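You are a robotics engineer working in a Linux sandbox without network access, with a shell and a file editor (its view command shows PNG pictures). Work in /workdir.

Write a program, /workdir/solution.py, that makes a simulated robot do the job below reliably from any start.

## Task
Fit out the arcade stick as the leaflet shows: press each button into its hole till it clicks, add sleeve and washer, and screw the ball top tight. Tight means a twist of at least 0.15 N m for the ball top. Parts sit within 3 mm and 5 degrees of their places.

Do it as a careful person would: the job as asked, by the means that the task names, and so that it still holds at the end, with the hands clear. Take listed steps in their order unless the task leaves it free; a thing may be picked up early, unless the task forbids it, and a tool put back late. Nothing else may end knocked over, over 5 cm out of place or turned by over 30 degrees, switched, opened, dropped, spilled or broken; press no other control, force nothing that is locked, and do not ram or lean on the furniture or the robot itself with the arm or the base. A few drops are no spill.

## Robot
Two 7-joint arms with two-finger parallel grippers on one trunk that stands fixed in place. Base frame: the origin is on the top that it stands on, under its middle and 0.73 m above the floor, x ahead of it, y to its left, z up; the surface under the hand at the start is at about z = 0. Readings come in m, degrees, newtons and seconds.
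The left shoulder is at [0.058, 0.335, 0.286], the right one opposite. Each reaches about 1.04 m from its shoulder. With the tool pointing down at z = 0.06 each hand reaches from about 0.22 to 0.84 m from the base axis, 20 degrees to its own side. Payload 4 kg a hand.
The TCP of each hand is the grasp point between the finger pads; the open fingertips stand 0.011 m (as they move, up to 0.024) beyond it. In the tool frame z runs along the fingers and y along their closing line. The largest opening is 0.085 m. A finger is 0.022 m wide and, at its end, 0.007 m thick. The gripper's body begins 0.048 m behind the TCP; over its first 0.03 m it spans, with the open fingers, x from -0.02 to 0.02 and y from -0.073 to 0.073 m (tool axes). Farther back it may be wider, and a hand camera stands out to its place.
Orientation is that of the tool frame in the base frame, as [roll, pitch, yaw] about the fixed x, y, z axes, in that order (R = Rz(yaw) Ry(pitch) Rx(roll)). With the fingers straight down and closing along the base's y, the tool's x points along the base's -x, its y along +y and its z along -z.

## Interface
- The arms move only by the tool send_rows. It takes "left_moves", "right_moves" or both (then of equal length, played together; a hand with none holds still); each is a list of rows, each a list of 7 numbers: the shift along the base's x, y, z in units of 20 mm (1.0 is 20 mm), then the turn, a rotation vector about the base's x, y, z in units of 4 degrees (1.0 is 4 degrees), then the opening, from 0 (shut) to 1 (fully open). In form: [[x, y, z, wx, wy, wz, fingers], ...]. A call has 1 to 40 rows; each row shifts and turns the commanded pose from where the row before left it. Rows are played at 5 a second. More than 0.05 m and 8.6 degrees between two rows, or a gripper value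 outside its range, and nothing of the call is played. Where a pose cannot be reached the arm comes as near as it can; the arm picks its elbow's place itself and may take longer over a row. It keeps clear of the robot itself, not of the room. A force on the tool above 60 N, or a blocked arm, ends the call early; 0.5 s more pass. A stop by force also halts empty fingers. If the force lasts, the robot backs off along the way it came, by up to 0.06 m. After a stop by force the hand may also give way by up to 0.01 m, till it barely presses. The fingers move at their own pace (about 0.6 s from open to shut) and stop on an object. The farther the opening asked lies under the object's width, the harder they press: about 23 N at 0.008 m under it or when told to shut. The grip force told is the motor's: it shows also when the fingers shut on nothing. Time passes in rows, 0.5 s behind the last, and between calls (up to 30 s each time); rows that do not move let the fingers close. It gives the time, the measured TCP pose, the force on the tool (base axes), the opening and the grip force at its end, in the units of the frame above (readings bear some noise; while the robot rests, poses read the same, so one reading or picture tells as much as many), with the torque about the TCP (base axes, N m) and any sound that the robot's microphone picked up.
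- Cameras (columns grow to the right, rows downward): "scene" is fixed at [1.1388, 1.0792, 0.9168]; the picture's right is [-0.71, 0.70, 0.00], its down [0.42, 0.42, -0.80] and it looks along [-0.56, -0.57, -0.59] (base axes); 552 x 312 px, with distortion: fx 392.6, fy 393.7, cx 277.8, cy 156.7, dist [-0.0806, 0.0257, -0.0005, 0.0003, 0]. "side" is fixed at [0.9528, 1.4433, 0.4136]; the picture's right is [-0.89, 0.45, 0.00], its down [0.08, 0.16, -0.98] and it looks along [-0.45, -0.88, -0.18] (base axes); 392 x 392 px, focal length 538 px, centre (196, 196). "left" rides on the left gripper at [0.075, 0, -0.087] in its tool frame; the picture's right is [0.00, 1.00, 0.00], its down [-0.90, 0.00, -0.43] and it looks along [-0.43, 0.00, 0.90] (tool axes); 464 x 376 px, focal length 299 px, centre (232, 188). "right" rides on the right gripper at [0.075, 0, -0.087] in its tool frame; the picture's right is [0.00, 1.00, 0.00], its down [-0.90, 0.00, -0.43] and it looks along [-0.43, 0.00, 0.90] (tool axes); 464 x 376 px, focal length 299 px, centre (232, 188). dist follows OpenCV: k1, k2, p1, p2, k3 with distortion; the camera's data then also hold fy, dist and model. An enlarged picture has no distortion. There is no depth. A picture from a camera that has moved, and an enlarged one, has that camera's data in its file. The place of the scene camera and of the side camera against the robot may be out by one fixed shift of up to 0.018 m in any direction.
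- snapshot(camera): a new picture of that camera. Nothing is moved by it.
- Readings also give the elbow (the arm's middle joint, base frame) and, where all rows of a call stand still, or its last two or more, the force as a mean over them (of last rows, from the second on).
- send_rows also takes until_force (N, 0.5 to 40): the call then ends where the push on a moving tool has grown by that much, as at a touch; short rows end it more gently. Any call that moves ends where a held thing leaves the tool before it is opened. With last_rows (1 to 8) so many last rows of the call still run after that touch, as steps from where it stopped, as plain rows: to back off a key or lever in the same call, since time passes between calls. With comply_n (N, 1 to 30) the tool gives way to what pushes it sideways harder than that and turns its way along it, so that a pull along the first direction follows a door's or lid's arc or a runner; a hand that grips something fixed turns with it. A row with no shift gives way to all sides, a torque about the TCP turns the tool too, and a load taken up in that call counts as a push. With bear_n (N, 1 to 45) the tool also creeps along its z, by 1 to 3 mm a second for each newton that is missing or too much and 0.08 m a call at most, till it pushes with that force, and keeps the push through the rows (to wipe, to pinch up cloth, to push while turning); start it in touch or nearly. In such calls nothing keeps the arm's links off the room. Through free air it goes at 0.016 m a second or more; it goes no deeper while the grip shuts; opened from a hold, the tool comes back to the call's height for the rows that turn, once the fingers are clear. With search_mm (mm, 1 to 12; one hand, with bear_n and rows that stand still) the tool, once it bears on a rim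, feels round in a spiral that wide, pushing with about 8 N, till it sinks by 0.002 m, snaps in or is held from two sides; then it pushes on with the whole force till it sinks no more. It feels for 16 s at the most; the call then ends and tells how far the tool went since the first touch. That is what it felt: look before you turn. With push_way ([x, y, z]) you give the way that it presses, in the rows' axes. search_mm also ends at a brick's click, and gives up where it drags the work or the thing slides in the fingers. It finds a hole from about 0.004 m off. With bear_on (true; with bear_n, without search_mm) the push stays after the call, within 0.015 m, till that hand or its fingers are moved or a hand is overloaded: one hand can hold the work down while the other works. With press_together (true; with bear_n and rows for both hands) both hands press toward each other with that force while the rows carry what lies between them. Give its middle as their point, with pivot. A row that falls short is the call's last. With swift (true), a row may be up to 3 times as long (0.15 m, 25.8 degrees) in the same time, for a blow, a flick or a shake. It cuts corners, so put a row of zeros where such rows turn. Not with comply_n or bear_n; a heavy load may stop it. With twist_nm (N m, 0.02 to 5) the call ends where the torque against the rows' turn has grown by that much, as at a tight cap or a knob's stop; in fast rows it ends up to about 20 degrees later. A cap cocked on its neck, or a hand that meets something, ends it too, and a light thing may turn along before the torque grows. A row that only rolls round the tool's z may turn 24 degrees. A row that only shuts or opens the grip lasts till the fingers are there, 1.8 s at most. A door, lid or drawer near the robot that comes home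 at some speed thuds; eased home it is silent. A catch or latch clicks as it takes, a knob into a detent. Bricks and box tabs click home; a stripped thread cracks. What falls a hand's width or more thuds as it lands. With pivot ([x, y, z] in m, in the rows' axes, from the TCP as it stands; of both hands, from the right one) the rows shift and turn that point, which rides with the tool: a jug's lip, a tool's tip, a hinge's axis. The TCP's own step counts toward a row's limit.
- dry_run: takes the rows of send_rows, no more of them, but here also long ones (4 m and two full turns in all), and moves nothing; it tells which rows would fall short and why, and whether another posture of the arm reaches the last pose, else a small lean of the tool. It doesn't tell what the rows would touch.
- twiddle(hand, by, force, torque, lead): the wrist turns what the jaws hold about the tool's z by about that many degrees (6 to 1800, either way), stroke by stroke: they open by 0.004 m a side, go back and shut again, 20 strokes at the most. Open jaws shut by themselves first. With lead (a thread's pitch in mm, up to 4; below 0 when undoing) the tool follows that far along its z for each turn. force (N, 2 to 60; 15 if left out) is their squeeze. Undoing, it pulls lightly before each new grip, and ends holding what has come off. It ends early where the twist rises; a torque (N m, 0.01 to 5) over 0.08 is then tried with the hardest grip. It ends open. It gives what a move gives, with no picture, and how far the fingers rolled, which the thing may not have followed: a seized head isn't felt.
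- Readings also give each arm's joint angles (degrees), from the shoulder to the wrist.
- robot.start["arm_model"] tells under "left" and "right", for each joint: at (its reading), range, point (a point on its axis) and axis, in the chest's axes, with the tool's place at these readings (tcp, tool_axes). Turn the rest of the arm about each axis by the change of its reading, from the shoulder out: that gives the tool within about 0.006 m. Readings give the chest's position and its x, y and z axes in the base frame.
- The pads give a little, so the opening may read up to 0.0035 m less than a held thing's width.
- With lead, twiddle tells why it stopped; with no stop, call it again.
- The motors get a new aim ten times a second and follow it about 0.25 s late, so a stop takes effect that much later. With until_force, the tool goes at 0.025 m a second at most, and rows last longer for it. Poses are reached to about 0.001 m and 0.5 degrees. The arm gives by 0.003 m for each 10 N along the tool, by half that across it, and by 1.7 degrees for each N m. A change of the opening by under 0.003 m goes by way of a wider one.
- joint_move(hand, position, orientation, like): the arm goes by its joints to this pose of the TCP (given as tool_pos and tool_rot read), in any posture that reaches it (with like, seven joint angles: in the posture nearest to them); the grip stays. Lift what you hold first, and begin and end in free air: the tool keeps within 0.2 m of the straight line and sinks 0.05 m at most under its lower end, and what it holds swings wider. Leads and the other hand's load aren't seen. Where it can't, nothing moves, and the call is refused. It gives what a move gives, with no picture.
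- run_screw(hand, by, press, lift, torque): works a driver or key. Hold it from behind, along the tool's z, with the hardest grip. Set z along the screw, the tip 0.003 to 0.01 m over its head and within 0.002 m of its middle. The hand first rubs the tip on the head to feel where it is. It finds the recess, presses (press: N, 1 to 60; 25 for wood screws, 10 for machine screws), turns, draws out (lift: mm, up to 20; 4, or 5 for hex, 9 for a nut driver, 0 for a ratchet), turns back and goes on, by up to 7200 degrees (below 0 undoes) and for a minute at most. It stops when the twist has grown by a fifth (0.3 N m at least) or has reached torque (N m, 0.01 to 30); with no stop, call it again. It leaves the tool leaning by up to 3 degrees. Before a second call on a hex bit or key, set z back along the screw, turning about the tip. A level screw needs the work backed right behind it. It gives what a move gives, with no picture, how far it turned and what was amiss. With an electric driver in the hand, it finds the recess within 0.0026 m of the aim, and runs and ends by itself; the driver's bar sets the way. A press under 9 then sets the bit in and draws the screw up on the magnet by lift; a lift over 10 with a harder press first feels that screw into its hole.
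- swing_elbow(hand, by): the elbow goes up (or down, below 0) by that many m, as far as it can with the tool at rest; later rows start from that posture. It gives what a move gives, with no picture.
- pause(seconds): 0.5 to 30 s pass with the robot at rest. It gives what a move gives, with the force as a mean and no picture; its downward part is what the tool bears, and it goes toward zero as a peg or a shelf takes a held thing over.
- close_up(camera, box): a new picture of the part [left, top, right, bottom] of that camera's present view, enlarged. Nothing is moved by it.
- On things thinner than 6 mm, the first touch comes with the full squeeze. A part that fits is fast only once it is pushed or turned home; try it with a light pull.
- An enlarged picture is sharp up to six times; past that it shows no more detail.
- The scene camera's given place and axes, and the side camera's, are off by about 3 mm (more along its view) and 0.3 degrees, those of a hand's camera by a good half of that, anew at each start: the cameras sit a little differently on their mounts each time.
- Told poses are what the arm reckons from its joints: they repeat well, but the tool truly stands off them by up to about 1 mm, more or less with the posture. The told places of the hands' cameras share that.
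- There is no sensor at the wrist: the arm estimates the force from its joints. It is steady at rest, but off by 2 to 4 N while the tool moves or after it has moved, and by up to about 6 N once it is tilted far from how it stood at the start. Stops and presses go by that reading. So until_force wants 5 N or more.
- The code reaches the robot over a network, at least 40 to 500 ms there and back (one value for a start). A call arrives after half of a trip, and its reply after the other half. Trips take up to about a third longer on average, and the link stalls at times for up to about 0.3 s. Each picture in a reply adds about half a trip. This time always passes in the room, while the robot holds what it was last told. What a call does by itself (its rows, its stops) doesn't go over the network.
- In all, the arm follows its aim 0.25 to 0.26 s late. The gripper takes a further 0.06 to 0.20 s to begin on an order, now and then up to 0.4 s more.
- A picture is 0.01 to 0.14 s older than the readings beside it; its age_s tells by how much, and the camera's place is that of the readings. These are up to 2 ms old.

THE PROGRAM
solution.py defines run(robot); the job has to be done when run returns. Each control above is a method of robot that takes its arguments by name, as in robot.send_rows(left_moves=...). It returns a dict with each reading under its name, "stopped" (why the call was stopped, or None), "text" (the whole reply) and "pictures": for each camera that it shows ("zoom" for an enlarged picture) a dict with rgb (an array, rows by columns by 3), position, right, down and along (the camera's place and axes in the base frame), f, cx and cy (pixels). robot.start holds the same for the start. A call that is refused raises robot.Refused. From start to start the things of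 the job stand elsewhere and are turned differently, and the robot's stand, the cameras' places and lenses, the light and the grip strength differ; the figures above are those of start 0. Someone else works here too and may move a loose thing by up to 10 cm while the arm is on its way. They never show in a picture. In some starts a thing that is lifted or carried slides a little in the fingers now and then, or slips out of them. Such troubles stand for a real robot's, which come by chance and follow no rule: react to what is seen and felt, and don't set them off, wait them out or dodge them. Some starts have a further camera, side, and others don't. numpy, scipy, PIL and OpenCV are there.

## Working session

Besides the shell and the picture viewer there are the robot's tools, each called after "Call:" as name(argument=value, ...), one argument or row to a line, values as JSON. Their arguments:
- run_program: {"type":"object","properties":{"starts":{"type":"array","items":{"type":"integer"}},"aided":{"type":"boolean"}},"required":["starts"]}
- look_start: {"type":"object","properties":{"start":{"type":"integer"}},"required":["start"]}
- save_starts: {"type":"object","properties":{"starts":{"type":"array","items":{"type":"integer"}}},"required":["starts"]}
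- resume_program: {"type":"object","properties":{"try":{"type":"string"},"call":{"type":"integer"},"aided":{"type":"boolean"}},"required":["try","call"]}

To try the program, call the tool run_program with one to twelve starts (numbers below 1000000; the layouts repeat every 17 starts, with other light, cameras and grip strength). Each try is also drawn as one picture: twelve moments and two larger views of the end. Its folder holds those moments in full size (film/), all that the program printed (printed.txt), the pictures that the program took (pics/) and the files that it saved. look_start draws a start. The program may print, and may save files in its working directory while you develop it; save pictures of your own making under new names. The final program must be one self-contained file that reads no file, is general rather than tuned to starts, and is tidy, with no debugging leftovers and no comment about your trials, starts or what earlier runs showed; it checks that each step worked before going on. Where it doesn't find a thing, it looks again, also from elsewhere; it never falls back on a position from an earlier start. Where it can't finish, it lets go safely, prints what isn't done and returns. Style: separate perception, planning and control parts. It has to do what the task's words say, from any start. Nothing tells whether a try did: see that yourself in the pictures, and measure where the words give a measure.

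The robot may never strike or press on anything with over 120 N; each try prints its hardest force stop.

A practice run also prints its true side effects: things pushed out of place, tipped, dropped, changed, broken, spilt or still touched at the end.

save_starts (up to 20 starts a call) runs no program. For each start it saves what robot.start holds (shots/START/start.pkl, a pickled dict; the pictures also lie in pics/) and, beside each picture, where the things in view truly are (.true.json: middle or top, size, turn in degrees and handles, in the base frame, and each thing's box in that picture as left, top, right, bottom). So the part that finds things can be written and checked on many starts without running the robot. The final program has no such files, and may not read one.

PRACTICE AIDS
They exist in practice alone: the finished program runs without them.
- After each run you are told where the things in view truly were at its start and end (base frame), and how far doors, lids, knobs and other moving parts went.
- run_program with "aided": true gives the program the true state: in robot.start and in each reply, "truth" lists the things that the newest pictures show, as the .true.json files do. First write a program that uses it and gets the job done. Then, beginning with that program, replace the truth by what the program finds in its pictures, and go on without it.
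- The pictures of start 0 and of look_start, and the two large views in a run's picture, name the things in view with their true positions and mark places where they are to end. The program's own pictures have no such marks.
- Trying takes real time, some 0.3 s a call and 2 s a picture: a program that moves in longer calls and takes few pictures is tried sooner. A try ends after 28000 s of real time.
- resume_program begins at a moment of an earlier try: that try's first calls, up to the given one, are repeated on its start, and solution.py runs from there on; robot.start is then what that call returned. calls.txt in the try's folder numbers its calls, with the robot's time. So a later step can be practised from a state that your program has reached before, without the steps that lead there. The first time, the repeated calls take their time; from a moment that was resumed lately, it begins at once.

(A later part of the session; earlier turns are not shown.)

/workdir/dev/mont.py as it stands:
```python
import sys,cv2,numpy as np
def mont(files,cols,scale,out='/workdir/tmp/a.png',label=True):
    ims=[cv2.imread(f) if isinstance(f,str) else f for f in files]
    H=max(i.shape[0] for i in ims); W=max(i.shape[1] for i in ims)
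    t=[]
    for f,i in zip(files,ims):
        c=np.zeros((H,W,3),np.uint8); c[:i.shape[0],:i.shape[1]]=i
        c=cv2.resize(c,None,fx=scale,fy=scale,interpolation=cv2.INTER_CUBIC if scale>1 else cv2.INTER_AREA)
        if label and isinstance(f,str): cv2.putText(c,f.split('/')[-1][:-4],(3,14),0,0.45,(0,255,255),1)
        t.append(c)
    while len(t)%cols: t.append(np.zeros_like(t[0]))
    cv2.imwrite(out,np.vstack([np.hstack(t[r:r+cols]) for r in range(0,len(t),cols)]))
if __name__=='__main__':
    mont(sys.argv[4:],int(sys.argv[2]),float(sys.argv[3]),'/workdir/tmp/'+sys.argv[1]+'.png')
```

```bash
cd /workdir && cat src/26_scene.py src/40_control.py
```

```text
def table_grid(low, high, cell):
    x, y = np.meshgrid(np.arange(low[0], high[0], cell), np.arange(low[1], high[1], cell), indexing="ij")
    return np.stack([x, y, np.zeros_like(x)], -1)


def place_pattern(evidence, grid, points, weights, yaws):
    """Tries a pattern of weighted points all over a grid at these yaws (degrees).

    evidence(points) gives what the pictures show at points in space. Returns (score, pose) for each yaw.
    """
    cell = grid[1, 0, 0] - grid[0, 0, 0]
    margin = int(length(points[:, :2]).max() / cell) + 2
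    heights, layer = np.unique(points[:, 2].round(4), return_inverse=True)
    layers = [np.pad(evidence(grid + z * UP).astype(np.float32), margin) for z in heights]
    rows, columns = grid.shape[:2]
    found = []
    for yaw in yaws:
        R = turn(np.radians(yaw) * UP)
        score = np.zeros((rows, columns), np.float32)
        for k, (i, j), weight in zip(layer, np.rint((points @ R.T)[:, :2] / cell).astype(int) + margin, weights):
            cv2.scaleAdd(layers[k][i:i + rows, j:j + columns], float(weight), score, score)
        found.append((score.max() / np.abs(weights).sum(), Pose(grid.reshape(-1, 3)[score.argmax()], R)))
    return sorted(found, key=lambda pair: -pair[0])


def contrast(view, fine, coarse, full):
    """Brightness against the surroundings, from -1 to 1; a ratio of exp(full) counts in full."""
    grey = np.log(view.rgb.min(2) + 10)
    return np.clip((cv2.GaussianBlur(grey, (0, 0), fine) - cv2.GaussianBlur(grey, (0, 0), coarse)) / full, -1, 1)


def find_leaflet(views):
    """The leaflet's frame, from its dark drawings on white, or None."""
    u, v = (x.ravel() for x in np.meshgrid(np.arange(10, 420, 16), np.arange(12, 260, 18)))
    dark = sum(d * ((u > left) & (u < right) & (v > low) & (v < high)) for left, right, low, high, d in LEAFLET_DRAWINGS)
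    points = (np.outer(u - 210, [1, 0, 0]) + np.outer(v, unit(LEAFLET_TOP))) / 1000
    images = [contrast(view, 1.5, 14, 0.25) for view in views]

    def evidence(where):
        return sum(view.read(image, where) for view, image in zip(views, images))

    found = place_pattern(evidence, table_grid((-0.1, -0.7), (1.1, 1.0), 0.008), points, dark.mean() - dark,
                          range(-180, 1, 3))
    score, pose = found[0]
    rival = next(s for s, other in found if angle_between(other.R[:, 0], pose.R[:, 0]) > 25)
    return pose if score > 0.3 and score > 1.4 * rival else None, score, rival, pose


def ring_points(spacing):
    """Points and tangents on the printed rings, in the case's frame, but not where two rings meet."""
    points, tangents = (np.concatenate(x) for x in zip(*(circle(np.r_[x, y, 0], UP, r, spacing) for x, y, r in RINGS)))
    apart = np.abs(length(points[:, None, :2] - RINGS[:, :2]) - RINGS[:, 2])
    keep = np.sort(apart, 1)[:, 1] > 0.003
    return points[keep], tangents[keep]


def guess_case(view):
    """Rough frames of the case, from the white lines on its dark panel; the best first."""
    rings = ring_points(0.008)[0]
    rim = np.concatenate([np.linspace(a, b, 16) for a, b in (((-1, -1), (1, -1)), ((1, -1), (1, 1)),
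                                                              ((1, 1), (-1, 1)), ((-1, 1), (-1, -1)))])
    flat = np.concatenate([rings[:, :2], rim * (CASE_HALF - 0.002), rim * (CASE_HALF - 0.009),
                           np.repeat(RINGS[2:, :2], 3, 0) + np.tile([[0.008, 0], [-0.004, 0.007], [-0.004, -0.007]], (8, 1))])
    weights = np.r_[np.ones(len(rings) + len(rim)), -np.ones(len(rim)), np.full(24, -2.0)]
    image = contrast(view, 1.5, 6, 0.3)
    below = view.on_plane(view.centre, PANEL_HEIGHT * UP)
    found = place_pattern(lambda where: view.read(image, where), table_grid(below - 0.36, below + 0.36, 0.003),
                          np.column_stack([flat, np.full(len(flat), PANEL_HEIGHT)]), weights, range(0, 360, 3))
    rival = next(pair for pair in found if angle_between(pair[1].R[:, 0], found[0][1].R[:, 0]) > 20)
    return [(score, pose.shifted(PANEL_HEIGHT * UP)) for score, pose in (found[0], rival)]


def ring_misses(view, case, width, covers):
    """How far the white rings lie from where the case's frame puts them; covers are parts that may hide them."""
    points, tangents = ring_points(0.002)
    points, tangents = case.to_world(points), tangents @ case.R.T
    seen = view.sees(points, 0.003)
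    for part in covers:
        seen &= ~behind_part(points, view.eye, part, -0.0006)
    offsets = np.linspace(-width - 0.001, width + 0.001, 29)
    normals, pixels = across_edges(view, points[seen], tangents[seen], offsets)
    pixel = view.depth(case.p) / view.focal[0]
    lines = sample(contrast(view, max(0.7, 0.0003 / pixel), max(2.0, 0.0012 / pixel), 2.0), pixels)
    return (points[seen], normals, *nearest_peaks(lines, offsets, 0.02))


def fit_case(views, case, mount, covers=(), widths=(4, 3, 2, 1, 0.6), calibrate=False):
    """Moves the case, and the camera's mount if asked, till the rings lie on those in the pictures.

    Returns the case's frame, the mount and the share of the rings that was found.
    """
    prior = np.r_[0.01, 0.01, 0.003, 0.03, 0.03, 0.1, np.repeat([0.002, 0.004] if calibrate else [1e-7, 1e-7], 3)]
    drift = np.r_[np.zeros(6), mount * calibrate]
    for width in np.array(widths) / 1000:
        rows = []
        for view in views:
            view.remount(mount)
            points, normals, misses, trust = ring_misses(view, case, width, covers)
            rows.append(np.column_stack([normals, np.cross(points - case.p, normals), -normals @ view.axes.T,
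                                         np.cross(points - view.eye, normals) @ view.axes.T, misses, trust]))
        rows = np.concatenate(rows)
        if len(rows) < 60:
            return case, mount, 0.0
        step = robust_step(rows[:, :12], rows[:, 12], rows[:, 13], width / 4, prior, drift)
        drift += step
        case, mount = Pose(case.p + step[:3], turn(step[3:6]) @ case.R), mount + step[6:]
    return case, mount, np.mean(rows[:, 13] * (np.abs(rows[:, 12] - rows[:, :12] @ step) < 0.0004))


# ======================================================================================
# Control
# ======================================================================================

class Setback(Exception):
    """A step went wrong in a way that a fresh look and another try may mend."""


class Slipped(Setback):
    """The held part left the fingers."""


class Arm:
    """One arm with its gripper and camera. Rows are relative, so it keeps the commanded pose."""

    def __init__(self, robot, name):
        self.robot, self.name, self.reading = robot, name, robot.start
        chest = Pose(np.array(robot.start["chest position"]), np.transpose(robot.start["chest axes"]))
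        self.chain = Chain(robot.start["arm_model"][name], chest)
        self.aim = self.pose
        self.opening = float(np.clip(self.gap / FULL_GAP, 0, 1))
        self.mount = np.zeros(6)    # shift and turn of the camera on its mount
        self.held = None            # the part in the fingers, in the tool frame
        self.sounds = []

    @property
    def pose(self):
        axes = Rotation.from_euler("xyz", self.reading[self.name + "_tool_rot"], degrees=True)
        return Pose(np.array(self.reading[self.name + "_tool_pos"]), axes.as_matrix())

    @property
    def q(self):
        return np.radians(self.reading[self.name + "_joint angles"])

    @property
    def gap(self):
        return self.reading[self.name + "_finger_gap"]

    @property
    def force(self):
        return np.array(self.reading[self.name + "_ft_force"])

    def _take(self, reply):
        self.reading = reply
        self.sounds += [line for line in reply["text"].splitlines() if line.startswith("heard")]
        if self.held is not None and ("left the tool" in reply["text"] or self.gap < self.held.shape.radius):
            self.aim = self.pose
            raise Slipped("the part slipped out of the fingers")

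    def _rows(self, start, goal, step):
        shift, twist = goal.p - start.p, np.degrees(rotvec_of(goal.R @ start.R.T))
        count = int(np.clip(np.ceil(max(length(shift) / step, length(twist) / 6)), 1, 38))
        return [[*map(float, shift / count / 0.02), *map(float, twist / count / 4), self.opening]] * count

    def _still(self, count):
        return [[0.0] * 6 + [self.opening]] * count

    def _send(self, rows, **options):
        self._take(self.robot.send_rows(**{self.name + "_moves": rows}, **options))

    def can_move(self, goal):
        """Asks the robot whether the straight way to this pose is within its reach."""
        reply = self.robot.dry_run(**{self.name + "_moves": self._rows(self.aim, goal, 0.02)})
        return "fall short" not in reply["text"]

    def move(self, goal, step=0.025, gap=None):
        """Straight to a pose through free air."""
        if gap is not None:
            self.opening = float(np.clip(gap / FULL_GAP, 0, 1))
        self._send(self._rows(self.aim, goal, step))
        self.aim = goal
        if self.reading["stopped"] or "out of reach" in self.reading["text"]:
            self.aim = self.pose
            if length(self.pose.p - goal.p) > 0.004:
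                raise Setback("the hand did not get where it was sent")

    def feel(self, goal, force=6.0, step=0.005):
        """Straight toward a pose till something is touched; tells whether it was."""
        start = self.aim
        self._send(self._rows(start, goal, step), until_force=force)
        text, way = self.reading["text"], unit(goal.p - start.p)
        self.aim = goal
        if "out of reach" in text or (self.reading["stopped"] and "row's line" not in text):
            self.aim = self.pose
            if length(self.pose.p - goal.p) > 0.003 and not self.reading["stopped"]:
                raise Setback("the hand did not get where it was sent")
        elif self.reading["stopped"]:
            self.aim = Pose(start.p + way * ((self.pose.p - start.p) @ way), goal.R)
        return bool(self.reading["stopped"])

    def search(self, way, width_mm, force=8.0):
        """Feels round in a spiral till the held part sinks onto its place."""
        self._send(self._still(4), bear_n=force, search_mm=width_mm, push_way=[float(x) for x in way])
        self.aim = self.pose

    def set_gap(self, gap):
        """Opens or shuts the fingers and waits for them."""
        self.opening = float(np.clip(gap / FULL_GAP, 0, 1))
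        self._send(self._still(3))

    def release(self, gap):
        self.held = None
        self.set_gap(gap)

    def joint_move(self, q):
        """By the joints to a posture; tells whether the robot took the order."""
        goal = self.chain.pose(q)
        try:
            reply = self.robot.joint_move(
                hand=self.name, position=[float(x) for x in goal.p], like=[float(x) for x in np.degrees(q)],
                orientation=[float(x) for x in Rotation.from_matrix(goal.R).as_euler("xyz", degrees=True)])
        except self.robot.Refused:
            return False
        self._take(reply)
        self.aim = goal
        if reply["stopped"] or length(self.pose.p - goal.p) > 0.004:
            self.aim = self.pose
            raise Setback("the arm was stopped on its way")
        return True

    def twiddle(self, degrees, torque, lead_mm):
        """Turns what lies between the fingers; tells whether the twist rose to the torque."""
        self.held = None
        self._take(self.robot.twiddle(hand=self.name, by=degrees, torque=torque, lead=lead_mm))
        self.aim, self.opening = self.pose, float(np.clip(self.gap / FULL_GAP, 0, 1))
        return "rose to the torque" in self.reading["text"]

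    def _view(self, picture):
        return View(picture, self.mount, self.pose, self.gap)

    def snapshot(self):
        return self._view(self.robot.snapshot(camera=self.name)["pictures"][self.name])

    def close_up(self, point, half_size):
        """An enlarged picture of what lies within half_size of a point."""
        lens = self.robot.start["pictures"][self.name]
        size = np.array(lens["rgb"].shape[1::-1], float)
        x = CAMERA_AXES @ (self.pose.to_local(point) - CAMERA_PLACE)
        depth = max(x[2], 0.03)
        half = size * np.clip(lens["f"] * half_size / depth / size[1], 1 / 12, 0.45)
        middle = np.clip([lens["cx"], lens["cy"]] + lens["f"] * x[:2] / depth, half, size - half)
        box = [float(v) for v in (*(middle - half), *(middle + half))]
        return self._view(self.robot.close_up(camera=self.name, box=box)["pictures"]["zoom"])
```

```bash
cd /workdir && cat src/30_planning.py
```

```text
# ======================================================================================
# Planning
# ======================================================================================

def spin(axis, angles):
    """Rotation matrices about one axis, for many angles."""
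    k = np.cross(np.eye(3), axis)
    angles = np.asarray(angles, float)[..., None, None]
    return np.eye(3) + np.sin(angles) * k + (1 - np.cos(angles)) * (k @ k)


def apply(R, v):
    return np.einsum("...ij,...j->...i", R, v)


class Chain:
    """Kinematics of one arm, for many postures at once."""
    SWIVELS = np.radians(np.arange(-100, 101, 20))

    def __init__(self, model, chest):
        self.limits = np.radians(model["range"])
        self.points = chest.to_world(model["point"])
        self.axes = unit(model["axis"]) @ chest.R.T
        self.tcp = chest.to_world(model["tcp"])
        self.tool = chest.R @ Rotation.from_matrix(np.transpose(model["tool_axes"])).as_matrix()
        straight = self.forward(-np.radians(model["at"])[None])
        self.tcp, self.tool, self.points, self.axes = (x[0] for x in straight)
        self.signs = np.sign([a[2] if i % 2 == 0 else a[1] for i, a in enumerate(self.axes)])
        self.shoulder = self.points[1]

    def forward(self, q):
        """TCP, tool axes, joint points and joint axes of the postures q."""
        R, t = np.tile(np.eye(3), (len(q), 1, 1)), np.zeros((len(q), 3))
        points, axes = [], []
        for i in range(7):
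            points.append(R @ self.points[i] + t)
            axes.append(R @ self.axes[i])
            R = R @ spin(self.axes[i], q[:, i])
            t = points[-1] - R @ self.points[i]
        return R @ self.tcp + t, R @ self.tool, np.stack(points, 1), np.stack(axes, 1)

    def pose(self, q):
        p, R, _, _ = self.forward(q[None])
        return Pose(p[0], R[0])

    def track(self, q, p, R, steps=4):
        """Takes the postures q to the poses (p, R) by least joint motion; tells which arrive."""
        for step in range(steps + 1):
            tcp, tool, points, axes = self.forward(q)
            twist = 0.5 * np.cross(tool, R, axis=1).sum(2)
            error = np.concatenate([p - tcp, 0.3 * twist], 1)
            if step < steps:
                J = np.concatenate([np.cross(axes, tcp[:, None] - points), 0.3 * axes], 2)
                normal = J.transpose(0, 2, 1) @ J + 2e-5 * np.eye(6)
                dq = (J @ np.linalg.solve(normal, error[..., None]))[..., 0]
                q = q + dq * np.minimum(1, 0.4 / (np.abs(dq).max(1, keepdims=True) + 1e-9))
        return q, length(error) < 5e-4

    def slack(self, q):
        """Degrees left to the nearest joint limit; a stretched elbow counts as a limit."""
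        room = np.degrees(np.minimum(q - self.limits[:, 0], self.limits[:, 1] - q))
        bend = np.degrees(q[:, 3])
        room[:, 3] = np.minimum(bend - 14, 3 * (np.degrees(self.limits[3, 1]) - bend))
        return room.min(1)

    def solve(self, p, R):
        """Postures that reach the poses (p, R), and for each the number of its pose."""
        upper, fore = np.diff(self.points[[1, 3, 5], 2])
        reach = p - R[:, :, 2] * (self.tcp[2] - self.points[5, 2]) - self.shoulder
        index = np.repeat(np.flatnonzero((length(reach) > 0.22) & (length(reach) < upper + fore)),
                          len(self.SWIVELS))
        if not len(index):
            return np.zeros((0, 7)), index
        swivel = np.resize(self.SWIVELS, len(index))[:, None]
        span, n = length(reach[index])[:, None], unit(reach[index])
        side = unit(np.cross(UP, n))
        out = np.cos(swivel) * np.cross(n, side) + np.sin(swivel) * side
        along = (upper ** 2 - fore ** 2 + span ** 2) / (2 * span)
        z = (along * n + np.sqrt(np.maximum(upper ** 2 - along ** 2, 0)) * out) / upper
        y = np.cross(out, n)
        arm = np.stack([np.cross(y, z), y, z], 2)
        bend = np.arccos(np.clip((span[:, 0] ** 2 - upper ** 2 - fore ** 2) / (2 * upper * fore), -1, 1))
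        wrist = (arm @ spin([0.0, 1.0, 0.0], bend)).transpose(0, 2, 1) @ R[index] @ self.tool.T
        q = np.concatenate([np.column_stack([self._zyz(arm, a), bend, self._zyz(wrist, b)])
                            for a in (1, -1) for b in (1, -1)]) * self.signs
        index = np.tile(index, 4)
        keep = self.slack(q) > -10
        q, arrived = self.track(q[keep], p[index[keep]], R[index[keep]], 3)
        good = arrived & (self.slack(q) > 3)
        return q[good], index[keep][good]

    @staticmethod
    def _zyz(M, sign):
        return np.column_stack([np.arctan2(sign * M[:, 1, 2], sign * M[:, 0, 2]),
                                sign * np.arccos(np.clip(M[:, 2, 2], -1, 1)),
                                np.arctan2(sign * M[:, 2, 1], -sign * M[:, 2, 0])])

    def links(self, q):
        """Shoulder, elbow, wrist, the root of the gripper and the TCP of each posture."""
        tcp, tool, points, _ = self.forward(q)
        return np.stack([points[:, 1], points[:, 3], points[:, 5], tcp - 0.11 * tool[:, :, 2], tcp], 1)


def box_distance(local, low, high):
    d = np.maximum(low - local, local - high)
    return length(np.maximum(d, 0)) + np.minimum(d.max(-1), 0)


def cylinder_distance(points, base, axis, radius, bottom, top):
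    offset = points - base
    h = offset @ axis
    out = np.sqrt(np.maximum(np.einsum("...i,...i", offset, offset) - h * h, 0)) - radius
    over = np.maximum(bottom - h, h - top)
    return np.hypot(np.maximum(out, 0), np.maximum(over, 0)) + np.minimum(np.maximum(out, over), 0)


def segment_distance(points, a, b):
    t = np.clip(np.sum((points - a) * (b - a), -1) / np.sum((b - a) ** 2, -1), 0, 1)
    return length(points - a - t[..., None] * (b - a))


def part_distance(points, part):
    if part.shape is BALL:
        return length(points - part.centre) - BALL.radius
    return np.min([cylinder_distance(points, part.centre, part.axis, max(a[0], b[0]), a[1], b[1])
                   for a, b in part.shape.walls], 0)


def hand_spheres(gap):
    """Spheres (x, y, z, radius) that cover the gripper and its camera, in the tool frame."""
    y, z = gap / 2, tip_reach(gap)
    finger = [(x, y + dy, z - dz, 0.0) for x in (-FINGER_HALF_WIDTH, 0.0, FINGER_HALF_WIDTH)
              for dy, dz in ((0, 0), (0.007, 0), (0.0135, 0.007))]
    finger += [(x, y + 0.0065, z - dz, 0.007) for x in (-0.005, 0.005) for dz in (0.016, 0.026, 0.036)]
    finger += [(0, y + 0.015, z - 0.055, 0.02), (0, (y + 0.065) / 2, -0.05, 0.023), (0, 0.054, -0.078, 0.023)]
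    finger = np.array(finger)
    body = [(0, 0, -0.075, 0.03), (0, 0, -0.115, 0.04), (0, 0, -0.155, 0.042), (-0.04, 0, -0.1, 0.026),
            (0.079, 0, -0.1, 0.028), (0.05, 0, -0.115, 0.016),
            (0.06, -0.028, -0.153, 0.024), (0.06, 0.028, -0.153, 0.024)]
    return np.concatenate([finger, finger * [1, -1, 1, 1], body])


def load_spheres(held):
    """Spheres that cover a held part, in the tool frame."""
    shape = held.shape
    if shape in (BALL, WASHER):
        return np.array([[*held.centre, shape.radius]])
    heights = np.linspace(shape.bottom + 0.6 * shape.radius, shape.top - 0.5 * shape.radius, 3)
    return np.array([[*(held.centre + h * held.axis), 1.15 * shape.radius] for h in heights])


class Obstacles:
    """Distance to all that one arm must not touch. Things known only roughly are padded."""

    def __init__(self, world, own, other_links, ignore=(), floor=MAT_THICKNESS):
        self.world, self.own, self.other_links, self.floor = world, own, other_links, floor
        self.parts = [p for p in world.loose if p not in ignore]
        self.parts += [p.out_of_frame(world.case) for p in world.fitted if p not in ignore]

    def robot(self, points):
        """The post between the arms and the other arm."""
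        a = self.other_links
        found = [cylinder_distance(points, np.zeros(3), UP, 0.058, 0.0, 0.09),
                 box_distance(points, np.array([-0.11, -0.04, 0.075]), np.array([0.078, 0.04, 0.125])),
                 segment_distance(points, np.array([0.0, 0.0, 0.11]), np.array([-0.24, 0.0, 1.05])) - 0.05,
                 segment_distance(points, a[0] * [1, 1, 0], a[0]) - 0.07,
                 segment_distance(points, a[0], a[1]) - 0.085, segment_distance(points, a[1], a[2]) - 0.08,
                 segment_distance(points, a[2], a[3]) - 0.075, segment_distance(points, a[3], a[4]) - 0.13]
        return np.min(found, 0)

    def room(self, points):
        """The table, the leaflet's stand, and the wall with its shelf behind the leaflet."""
        found = points[..., 2] - self.floor
        if self.world.leaflet is None:
            return found
        local = self.world.leaflet.to_local(points)
        slope = unit(LEAFLET_TOP)
        sheet = local[..., 2] * slope[1] - local[..., 1] * slope[2]
        stand = np.max([sheet, np.abs(local[..., 0]) - LEAFLET_HALF_WIDTH, local[..., 2] - LEAFLET_TOP[2]], 0)
        shelf = box_distance(local, np.array([-9, -0.04, 0.63]), np.array([9, 9, 9]))
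        brackets = box_distance(local, np.array([-9, 0.14, 0.5]), np.array([9, 9, 9]))
        return np.min([found, stand - 0.008, 0.175 - local[..., 1], shelf, brackets], 0)

    def things(self, points):
        """The case with its shaft, the parts and the cloth; beyond 0.03 m the distance is not told."""
        world, found = self.world, np.full(points.shape[:-1], np.inf)
        if world.case is not None:
            local = world.case.to_local(points)
            found = np.minimum(box_distance(local, np.r_[-CASE_HALF, -PANEL_HEIGHT], np.r_[CASE_HALF, 0]),
                               cylinder_distance(local, np.r_[RINGS[STICK, :2], 0], UP, 0.0045, 0, STUD_TOP))
        for part in self.parts:
            near = (np.abs(points - part.centre) < 0.1).all(-1)
            found[near] = np.minimum(found[near], part_distance(points[near], part))
        low = points[..., 2] < 0.2
        if len(world.cloth) and low.any():
            hull = cv2.convexHull(world.cloth.astype(np.float32))[:, 0].astype(float)
            outward = unit(np.roll(hull, -1, 0) - hull)[:, ::-1] * [1, -1]
            outside = (points[low][:, :2] @ outward.T - np.sum(hull * outward, 1)).max(1)
            heap = np.maximum(0.45 * points[low][:, 2] + 0.9 * outside, points[low][:, 2] - 0.11)
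            found[low] = np.minimum(found[low], heap + 0.006)
        return found

    def clearance(self, points, radii):
        """Least distance from each row of spheres to anything."""
        found = np.minimum(np.minimum(self.robot(points), self.room(points)), self.things(points))
        return (found - radii).min(-1)

    def hand_clearance(self, p, R, spheres):
        points = p[:, None] + np.einsum("nij,kj->nki", R, spheres[:, :3])
        column = segment_distance(points, self.own.shoulder * [1, 1, 0], self.own.shoulder) - 0.062
        return np.minimum(self.clearance(points, spheres[:, 3]), (column - spheres[:, 3]).min(-1))

    def arm_clearance(self, q):
        links = self.own.links(q)
        points = np.concatenate([links[:, [i]] + t[:, None] * (links[:, [i + 1]] - links[:, [i]])
                                 for i, t in enumerate((np.linspace(0.3, 1, 6), np.linspace(0.2, 1, 5),
                                                        np.array([0.25, 0.5])))], 1)
        found = np.minimum(self.robot(points), self.room(points))
        found = np.minimum(found, points[..., 2] - 0.1)
        return found.min(1) - 0.048

    def posture_clearance(self, q, spheres):
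        p, R, points, _ = self.own.forward(q)
        camera = p + R @ np.array([0.07, 0.0, -0.12])
        upper_arm = segment_distance(camera, points[:, 1], points[:, 3]) - 0.1
        return np.min([self.hand_clearance(p, R, spheres), self.arm_clearance(q), upper_arm], 0)


@dataclass
class Reach:
    """A way to bring the tool to a pose: the posture over it, from where it goes straight in."""
    cost: float
    hover: np.ndarray
    pose: Pose
    clearance: float


def travel_time(a, b):
    return np.degrees(np.abs(a - b)).max(-1) / 20


def rank_reaches(obstacles, q_now, p, R, back, spheres, cost=0.0, need=0.001, count=6):
    """The best ways to reach one of the poses (p, R), each from a hover at p + back."""
    chain = obstacles.own
    back, cost = np.broadcast_to(back, p.shape), np.broadcast_to(cost, len(p))
    clear = obstacles.hand_clearance(p, R, spheres)
    index = np.flatnonzero(clear > need)
    if back.any():
        for share in (0.15, 0.35, 0.65, 1.0):
            index = index[obstacles.hand_clearance(p[index] + share * back[index], R[index], spheres) > need]
    cost = cost + 150 * np.maximum(0.012 - clear, 0)
    index = index[np.argsort(cost[index], kind="stable")]
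    for batch in np.array_split(index, max(1, len(index) // 150)):
        hover, which = chain.solve(p[batch] + back[batch], R[batch])
        which = batch[which]
        if not len(which):
            continue
        q, arrived = chain.track(hover, p[which], R[which])
        slack = np.minimum(chain.slack(hover), chain.slack(q))
        room = np.minimum(obstacles.arm_clearance(hover), obstacles.arm_clearance(q))
        elbow = chain.links(q)[:, 1, 2]
        wrist = np.degrees(np.minimum(np.abs(q[:, 5]), np.abs(hover[:, 5])))
        total = (cost[which] + 0.25 * travel_time(hover, q_now) + 0.15 * np.maximum(18 - slack, 0)
                 + 40 * np.maximum(0.05 - room, 0) + 3 * np.maximum(0.58 - elbow, 0)
                 + 0.08 * np.maximum(20 - wrist, 0) + 0.5 * travel_time(hover, q))
        good = np.flatnonzero(arrived & (slack > 4) & (room > 0.004))
        good = good[np.argsort(total[good])]
        good = good[np.sort(np.unique(which[good], return_index=True)[1])][:count]
        if len(good):
            return [Reach(total[k], hover[k], Pose(p[which[k]], R[which[k]]), clear[which[k]]) for k in good]
    return []


def tool_axes(yaw, pitch):
    """Fingers down, the camera looking toward yaw, then tipped that way by pitch (degrees)."""
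    return spin(UP, np.radians(yaw)) @ spin([0.0, 1.0, 0.0], -np.radians(pitch)) @ np.diag([-1.0, 1.0, -1.0])


def plan_route(obstacles, start, goal, spheres, rng):
    """Postures that lead from start to goal along straight lines in joint space, or None."""
    chain = obstacles.own
    ends = np.array([start, goal])
    at_ends = obstacles.posture_clearance(ends, spheres)
    end_p, end_R, _, _ = chain.forward(ends)

    def is_free(a, b):
        q = np.linspace(a, b, 3 + int(np.degrees(np.abs(a - b)).max() / 1.5))
        p = chain.forward(q)[0]
        if p[:, 2].min() < min(p[0, 2], p[-1, 2]) - 0.04 or segment_distance(p, p[0], p[-1] + 1e-6).max() > 0.17:
            return False
        need = np.min([np.full(len(q), 0.014)] + [at_ends[k] - 0.002 + 0.03 * np.abs(q - ends[k]).max(1)
                                                  for k in (0, 1)], 0)
        return (obstacles.posture_clearance(q, spheres) > need).all()

    if is_free(start, goal):
        return [goal]
    rises = np.repeat([0.03, 0.06, 0.1, 0.16], 2)
    lifted, arrived = chain.track(np.tile(ends, (4, 1)), np.tile(end_p, (4, 1)) + rises[:, None] * UP,
                                  np.tile(end_R, (4, 1, 1)), 6)
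    nodes = np.concatenate([ends, lifted[arrived & (chain.slack(lifted) > 2)]])
    between = np.linspace(start, goal, 7)[1:-1]
    raised, arrived = chain.track(between, chain.forward(between)[0] * [1, 1, 0] + (end_p[:, 2].max() + 0.03) * UP,
                                  chain.forward(between)[1], 6)
    nodes = np.concatenate([nodes, between, raised[arrived & (chain.slack(raised) > 2)]])
    blocked = {(0, 1)}
    free = set()
    for spread in (0.0, 0.25, 0.5, 0.9):
        if spread:
            extra = start + rng.random((250, 1)) * (goal - start) + rng.normal(0, spread, (250, 7))
            extra = extra[(chain.slack(extra) > 5) & (chain.forward(extra)[1][:, 2, 2] < -0.3)]
            nodes = np.concatenate([nodes, extra[obstacles.posture_clearance(extra, spheres) > 0.025][:30]])
        usable = np.r_[True, True, obstacles.posture_clearance(nodes[2:], spheres) > min(0.014, at_ends.min())]
        cost = (travel_time(nodes[:, None], nodes[None]) + 1.2) * np.outer(usable, usable)
        cost += 3 * chain.forward(nodes)[0][:, 2] * (cost > 0)
        for _ in range(120):
            for i, j in blocked:
                cost[i, j] = cost[j, i] = 0
            distance, previous = dijkstra(cost, indices=0, return_predecessors=True)
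            if not np.isfinite(distance[1]):
                break
            path = [1]
            while path[0] != 0:
                path.insert(0, previous[path[0]])
            for edge in zip(path, path[1:]):
                if edge not in free and not is_free(nodes[edge[0]], nodes[edge[1]]):
                    blocked.add(edge)
                    break
                free.add(edge)
            else:
                return list(nodes[path[1:]])
    return None


def plan_views(obstacles, q_now, target, distances, gap, slant=0.0, away_from=()):
    """Ways to aim the hand's camera at a point, about slant degrees off the vertical.

    Directions of view near those in away_from are avoided.
    """
    yaw, pitch, distance = (x.ravel() for x in np.meshgrid(np.arange(0, 360, 20), np.arange(-26, 50, 12), distances))
    R = tool_axes(yaw, pitch)
    along = R @ CAMERA_AXES[2]
    p = target - along * distance[:, None] - R @ CAMERA_PLACE
    cost = 0.05 * np.abs(angle_between(along, -UP) - slant) + 15 * np.abs(distance - distances[0])
    for other in away_from:
        cost = cost + 0.1 * np.maximum(60 - angle_between(along, other), 0)
    return rank_reaches(obstacles, q_now, p, R, np.zeros(3), hand_spheres(gap), cost, need=0.03)


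def plan_parking(obstacles, q_now, work, other_shoulder):
    """Postures in which this arm is out of the other's way to the work, the best first."""
    chain = obstacles.own
    outward = np.sign(chain.shoulder[1] - other_shoulder[1])
    azimuth, radius, height, yaw = (x.ravel() for x in np.meshgrid(
        outward * np.arange(-20, 121, 20), (0.2, 0.28, 0.36), (0.33, 0.38), (-70, 0, 70, 180)))
    p = chain.shoulder * [1, 1, 0] + np.column_stack(
        [radius * np.cos(np.radians(azimuth)), radius * np.sin(np.radians(azimuth)), height])
    q, _ = chain.solve(p, tool_axes(azimuth + yaw, 0 * yaw))
    q = np.concatenate([q_now[None], q[chain.slack(q) > 8]])
    room = obstacles.posture_clearance(q, hand_spheres(FULL_GAP))
    links = chain.links(q)
    body = np.concatenate([links[:, 1:], (links[:, 1:] + links[:, :-1]) / 2], 1)[..., :2]
    apart = np.min([segment_distance(body, other_shoulder[:2], spot[:2]).min(1) for spot in work], 0)
    cost = 0.12 * travel_time(q, q_now) - 20 * np.minimum(apart, 0.3) - 30 * np.minimum(room, 0.05)
    usable = np.flatnonzero((room > 0.02) | (np.arange(len(q)) == 0))
    return q[usable[np.argsort(cost[usable])][:8]]
```

```bash
cd /workdir && cat dev/hooks.py dev/e5.py dev/fake.py dev/data.py tmp/t1.py
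```

```text
# ---------------------------------------------------------------- dev hooks
import pickle, time as _time
np.set_printoptions(precision=4, suppress=True, linewidth=200)
NAMES = {'small start button':'start','shaft sleeve':'sleeve','dust washer':'washer','ball top':'ball'}
def true_parts(truth):
    out=[]
    for t in truth:
        k = NAMES.get(t['name'], t['name'].split()[0] if 'push button' in t['name'] else None)
        if k: out.append((k,np.array(t['centre']),t['yaw'],t['tilt']))
    return out
def true_world(truth):
    w=World()
    for t in truth:
        if t['name']=='arcade stick case': w.case=Pose(np.r_[t['centre'][:2],PANEL_HEIGHT],turn([0,0,np.radians(t['yaw'])]))
        if t['name']=='project mat':
            R=turn([0,0,np.radians(t['yaw'])]); w.leaflet=Pose(np.r_[t['centre'][:2],0]+R@[0,0.176,0],R)
        if 't-shirt' in t['name']: w.cloth=np.array(t['corners'])[:,:2]
    if w.leaflet is None:
        t=[t for t in truth if t['name']=='dust washer'][0]; R=turn([0,0,np.radians(t['yaw'])])
        w.leaflet=Pose(np.r_[t['centre'][:2],0]+R@[-0.118,0.176-0.08,0],R)
    for k,c,yaw,tilt in true_parts(truth):
        s=SHAPES[k]; a=direction(yaw,tilt); w.loose.append(Part(k,c-a*(s.top+s.bottom)/2,a))
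    return w
class Spy:
    def __init__(s,robot):
        s.r=robot; s.start=robot.start; s.Refused=robot.Refused; s.log=[]; s.n=0; s.last=robot.start; s.npic=0; s.t0=_time.time()
        s.f=open('calls.log','w'); s.truth=robot.start.get('truth')
    def __getattr__(s,name):
        def call(**kw):
            s.n+=1; t=_time.time()
            try: r=getattr(s.r,name)(**kw)
            except s.Refused as e:
                print(s.n,name,'REFUSED',e,{k:(np.round(v,3).tolist() if k!='hand' and 'moves' not in k and k!='camera' else '') for k,v in kw.items()},file=s.f,flush=True); raise
            if 'left_tool_pos' in r: s.last=r
            if r.get('truth'): s.truth=r['truth']
            h=kw.get('hand') or ('left' if 'left_moves' in kw else 'right' if 'right_moves' in kw else kw.get('camera'))
            txt=' / '.join(l for l in r['text'].split('\n') if not l.startswith(('t:','left_','right_','chest','left joints','right joints'))).replace('the force on the tool changed by as much as was asked; the commanded pose now lies on the row\'s line, as far along as the tool got','TOUCH')
            if 'left_tool_pos' in r and h in('left','right'):
                print(s.n,name,h[0],'t',r['t'],r[h+'_tool_pos'],r[h+'_tool_rot'],'F',r[h+'_ft_force'],'gap',r[h+'_finger_gap'],'q',[round(x) for x in r[h+'_joint angles']],{k:v for k,v in kw.items() if k in('until_force','search_mm','by')} or '',txt,file=s.f,flush=True)
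            else: print(s.n,name,h,txt[:200] if name=='dry_run' else '',file=s.f,flush=True)
            for c,p in r.get('pictures',{}).items():
                cv2.imwrite(f'p{s.n:03d}.png',np.asarray(p['rgb'])[:,:,::-1])
                s.log.append(dict(n=s.n,cam=h,zoom=c=='zoom',pic={k:v for k,v in p.items() if k!='rgb'},reading={k:v for k,v in s.last.items() if k not in('pictures','truth','text','arm_model')},truth=s.truth,note=dict(NOTE)))
            return r
        return call
    def dump(s):
        pickle.dump(dict(start={k:v for k,v in s.start.items()},pics=s.log),open('log.pkl','wb'))
NOTE={}
def run(robot):
    spy=Spy(robot)
    try: collect(spy)
    finally: spy.dump()
def collect(robot):
    global print
    import builtins; print=lambda *a,**k: builtins.print(*a,**k) if 'file' in k or str(a[0])=='NO WAY' else None
    w=true_world(robot.start['truth']); rng=np.random.default_rng(0)
    arms={h:Arm(robot,h) for h in('left','right')}
    def obs(a):
        o=arms['left' if a.name=='right' else 'right']; return Obstacles(w,a.chain,o.chain.links(o.q[None])[0])
    def goto(a,qs):
        for q in qs:
            if np.abs(q-a.q).max()<0.02: return True
            t=_time.time(); r=plan_route(obs(a),a.q,q,hand_spheres(a.gap),rng); print('route',None if r is None else len(r),round(_time.time()-t,2))
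            if r is not None and all(a.joint_move(x) for x in r): print('  dq',np.degrees(a.q-q).round(0),'e',((a.pose.p-a.aim.p)*1000).round(1)); return True
        print('NO WAY'); return False
    L,R=arms['left'],arms['right']
    work=[p.centre for p in w.loose if length((p.centre-L.chain.shoulder)[:2])<0.7]+[w.case.p]
    goto(R,plan_parking(obs(R),R.q,work,L.chain.shoulder))
    robot.snapshot(camera='scene')
    seen=set()
    for tgt in [w.case.p,[0.42,0.15,0.02],[0.42,-0.12,0.02],[0.2,-0.05,0.02],[0.17,0.25,0.02]]:
        t=_time.time(); rs=plan_views(obs(L),L.q,np.array(tgt),(0.4,0.35,0.46),L.gap); print('views',len(rs),round(_time.time()-t,2))
        if not goto(L,[r.hover for r in rs]): continue
        NOTE.clear(); v=L.snapshot()
        for i,p in enumerate(w.loose):
            if v.inside(v.project(p.middle),25) and not v.behind_fingers(p.middle,0.006) and i not in seen:
                seen.add(i); NOTE.update(kind=p.kind,middle=p.middle); L.close_up(p.middle+rng.normal(0,0.004,3),0.04)
    for i,p in enumerate(w.loose):
        if p.tilt>10 or p.kind in('white','sleeve'):
            rs=plan_views(obs(L),L.q,p.middle,(0.2,0.25,0.3),L.gap,25)
            if goto(L,[r.hover for r in rs]):
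                NOTE.update(kind=p.kind,middle=p.middle); L.close_up(p.middle,0.03)
"""Kinematic stand-in for quick planner checks."""
import pickle,sys,numpy as np,time
def load_solution(path='/workdir/solution.py'):
    import types; m=types.ModuleType('sol'); sys.modules['sol']=m; exec(compile(open(path).read(),path,'exec'),m.__dict__); return m
def start_of(s):
    import json
    d=pickle.load(open(f'/workdir/shots/{s}/start.pkl','rb')); th={}
    import glob
    T=json.load(open(f'/workdir/shots/{s}/pics/000_scene.true.json'))['things']
    for f in glob.glob(f'/workdir/shots/{s}/pics/*.true.json'):
        for t in json.load(open(f))['things']:
            if t['name'] not in [x['name'] for x in T]: T.append(t)
    d['truth']=T; return d
class Fake:
    class Refused(Exception): pass
    def __init__(s,S,start):
        s.S=S; s.start=start_of(start); s.r=dict(s.start); s.r['text']=''; s.r['pictures']={}
    def joint_move(s,hand,position,orientation,like):
        s.r=dict(s.r); s.r['t']+=1+np.abs(np.array(like)-s.r[hand+'_joint angles']).max()/20
        s.r[hand+'_tool_pos']=position; s.r[hand+'_tool_rot']=orientation; s.r[hand+'_joint angles']=like; return s.r
    def pic(s,c):
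        if c not in('left','right'): return s.start['pictures'][c]
        S=s.S; R=S.Rotation.from_euler('xyz',s.r[c+'_tool_rot'],degrees=True).as_matrix(); A=S.CAMERA_AXES@R.T
        return dict(s.start['pictures'][c],position=s.r[c+'_tool_pos']+R@S.CAMERA_PLACE,right=A[0],down=A[1],along=A[2])
    def snapshot(s,camera): return dict(text='',pictures={camera:s.pic(camera)})
    def close_up(s,camera,box): return dict(text='',pictures={'zoom':s.pic(camera)})
import pickle,glob,cv2,numpy as np,sys
sys.path.insert(0,'/workdir/dev')
from mont import mont
np.set_printoptions(precision=4,suppress=True,linewidth=200)
def load_run(d):
    L=pickle.load(open(f'{d}/log.pkl','rb'))
    for p in L['pics']:
        p['file']=f"{d}/p{p['n']:03d}.png"; p['pic']['rgb']=cv2.imread(p['file'])[:,:,::-1].copy()
    return L
def view_of(S,p,mount=np.zeros(6)):
    h=p['cam']
    if h not in('left','right'): return S.View(p['pic'])
    r=p['reading']; R=S.Rotation.from_euler('xyz',r[h+'_tool_rot'],degrees=True).as_matrix()
    return S.View(p['pic'],mount,S.Pose(np.array(r[h+'_tool_pos']),R),r[h+'_finger_gap'])
def draw(S,view,parts,scale=1,text=None):
    im=np.ascontiguousarray(np.clip(255*(view.rgb[:,:,::-1]/max(np.percentile(view.rgb,99),120))**0.8,0,255).astype(np.uint8))
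    im=cv2.resize(im,None,fx=scale,fy=scale,interpolation=cv2.INTER_CUBIC if scale>1 else cv2.INTER_AREA)
    for p in parts:
        if p is None: continue
        for u,v in (view.project(S.outline(p,view,0.0012)[0])+0.5)*scale-0.5: cv2.circle(im,(int(u*16),int(v*16)),12,(0,255,255) if p.kind!='yellow' else (255,0,0),-1,cv2.LINE_AA,4)
    if text: cv2.putText(im,text,(3,14),0,0.45,(255,255,255),1)
    return im
import sys; sys.path.insert(0,'/workdir/dev')
from fake import *
S=load_solution()
for s in map(int,sys.argv[1:]):
    f=Fake(S,s); t=time.time(); S.collect(f); print('start',s,'sim',f.r['t'],'cpu',time.time()-t, f.r['right_tool_pos'],np.round(f.r['right_joint angles']))
```

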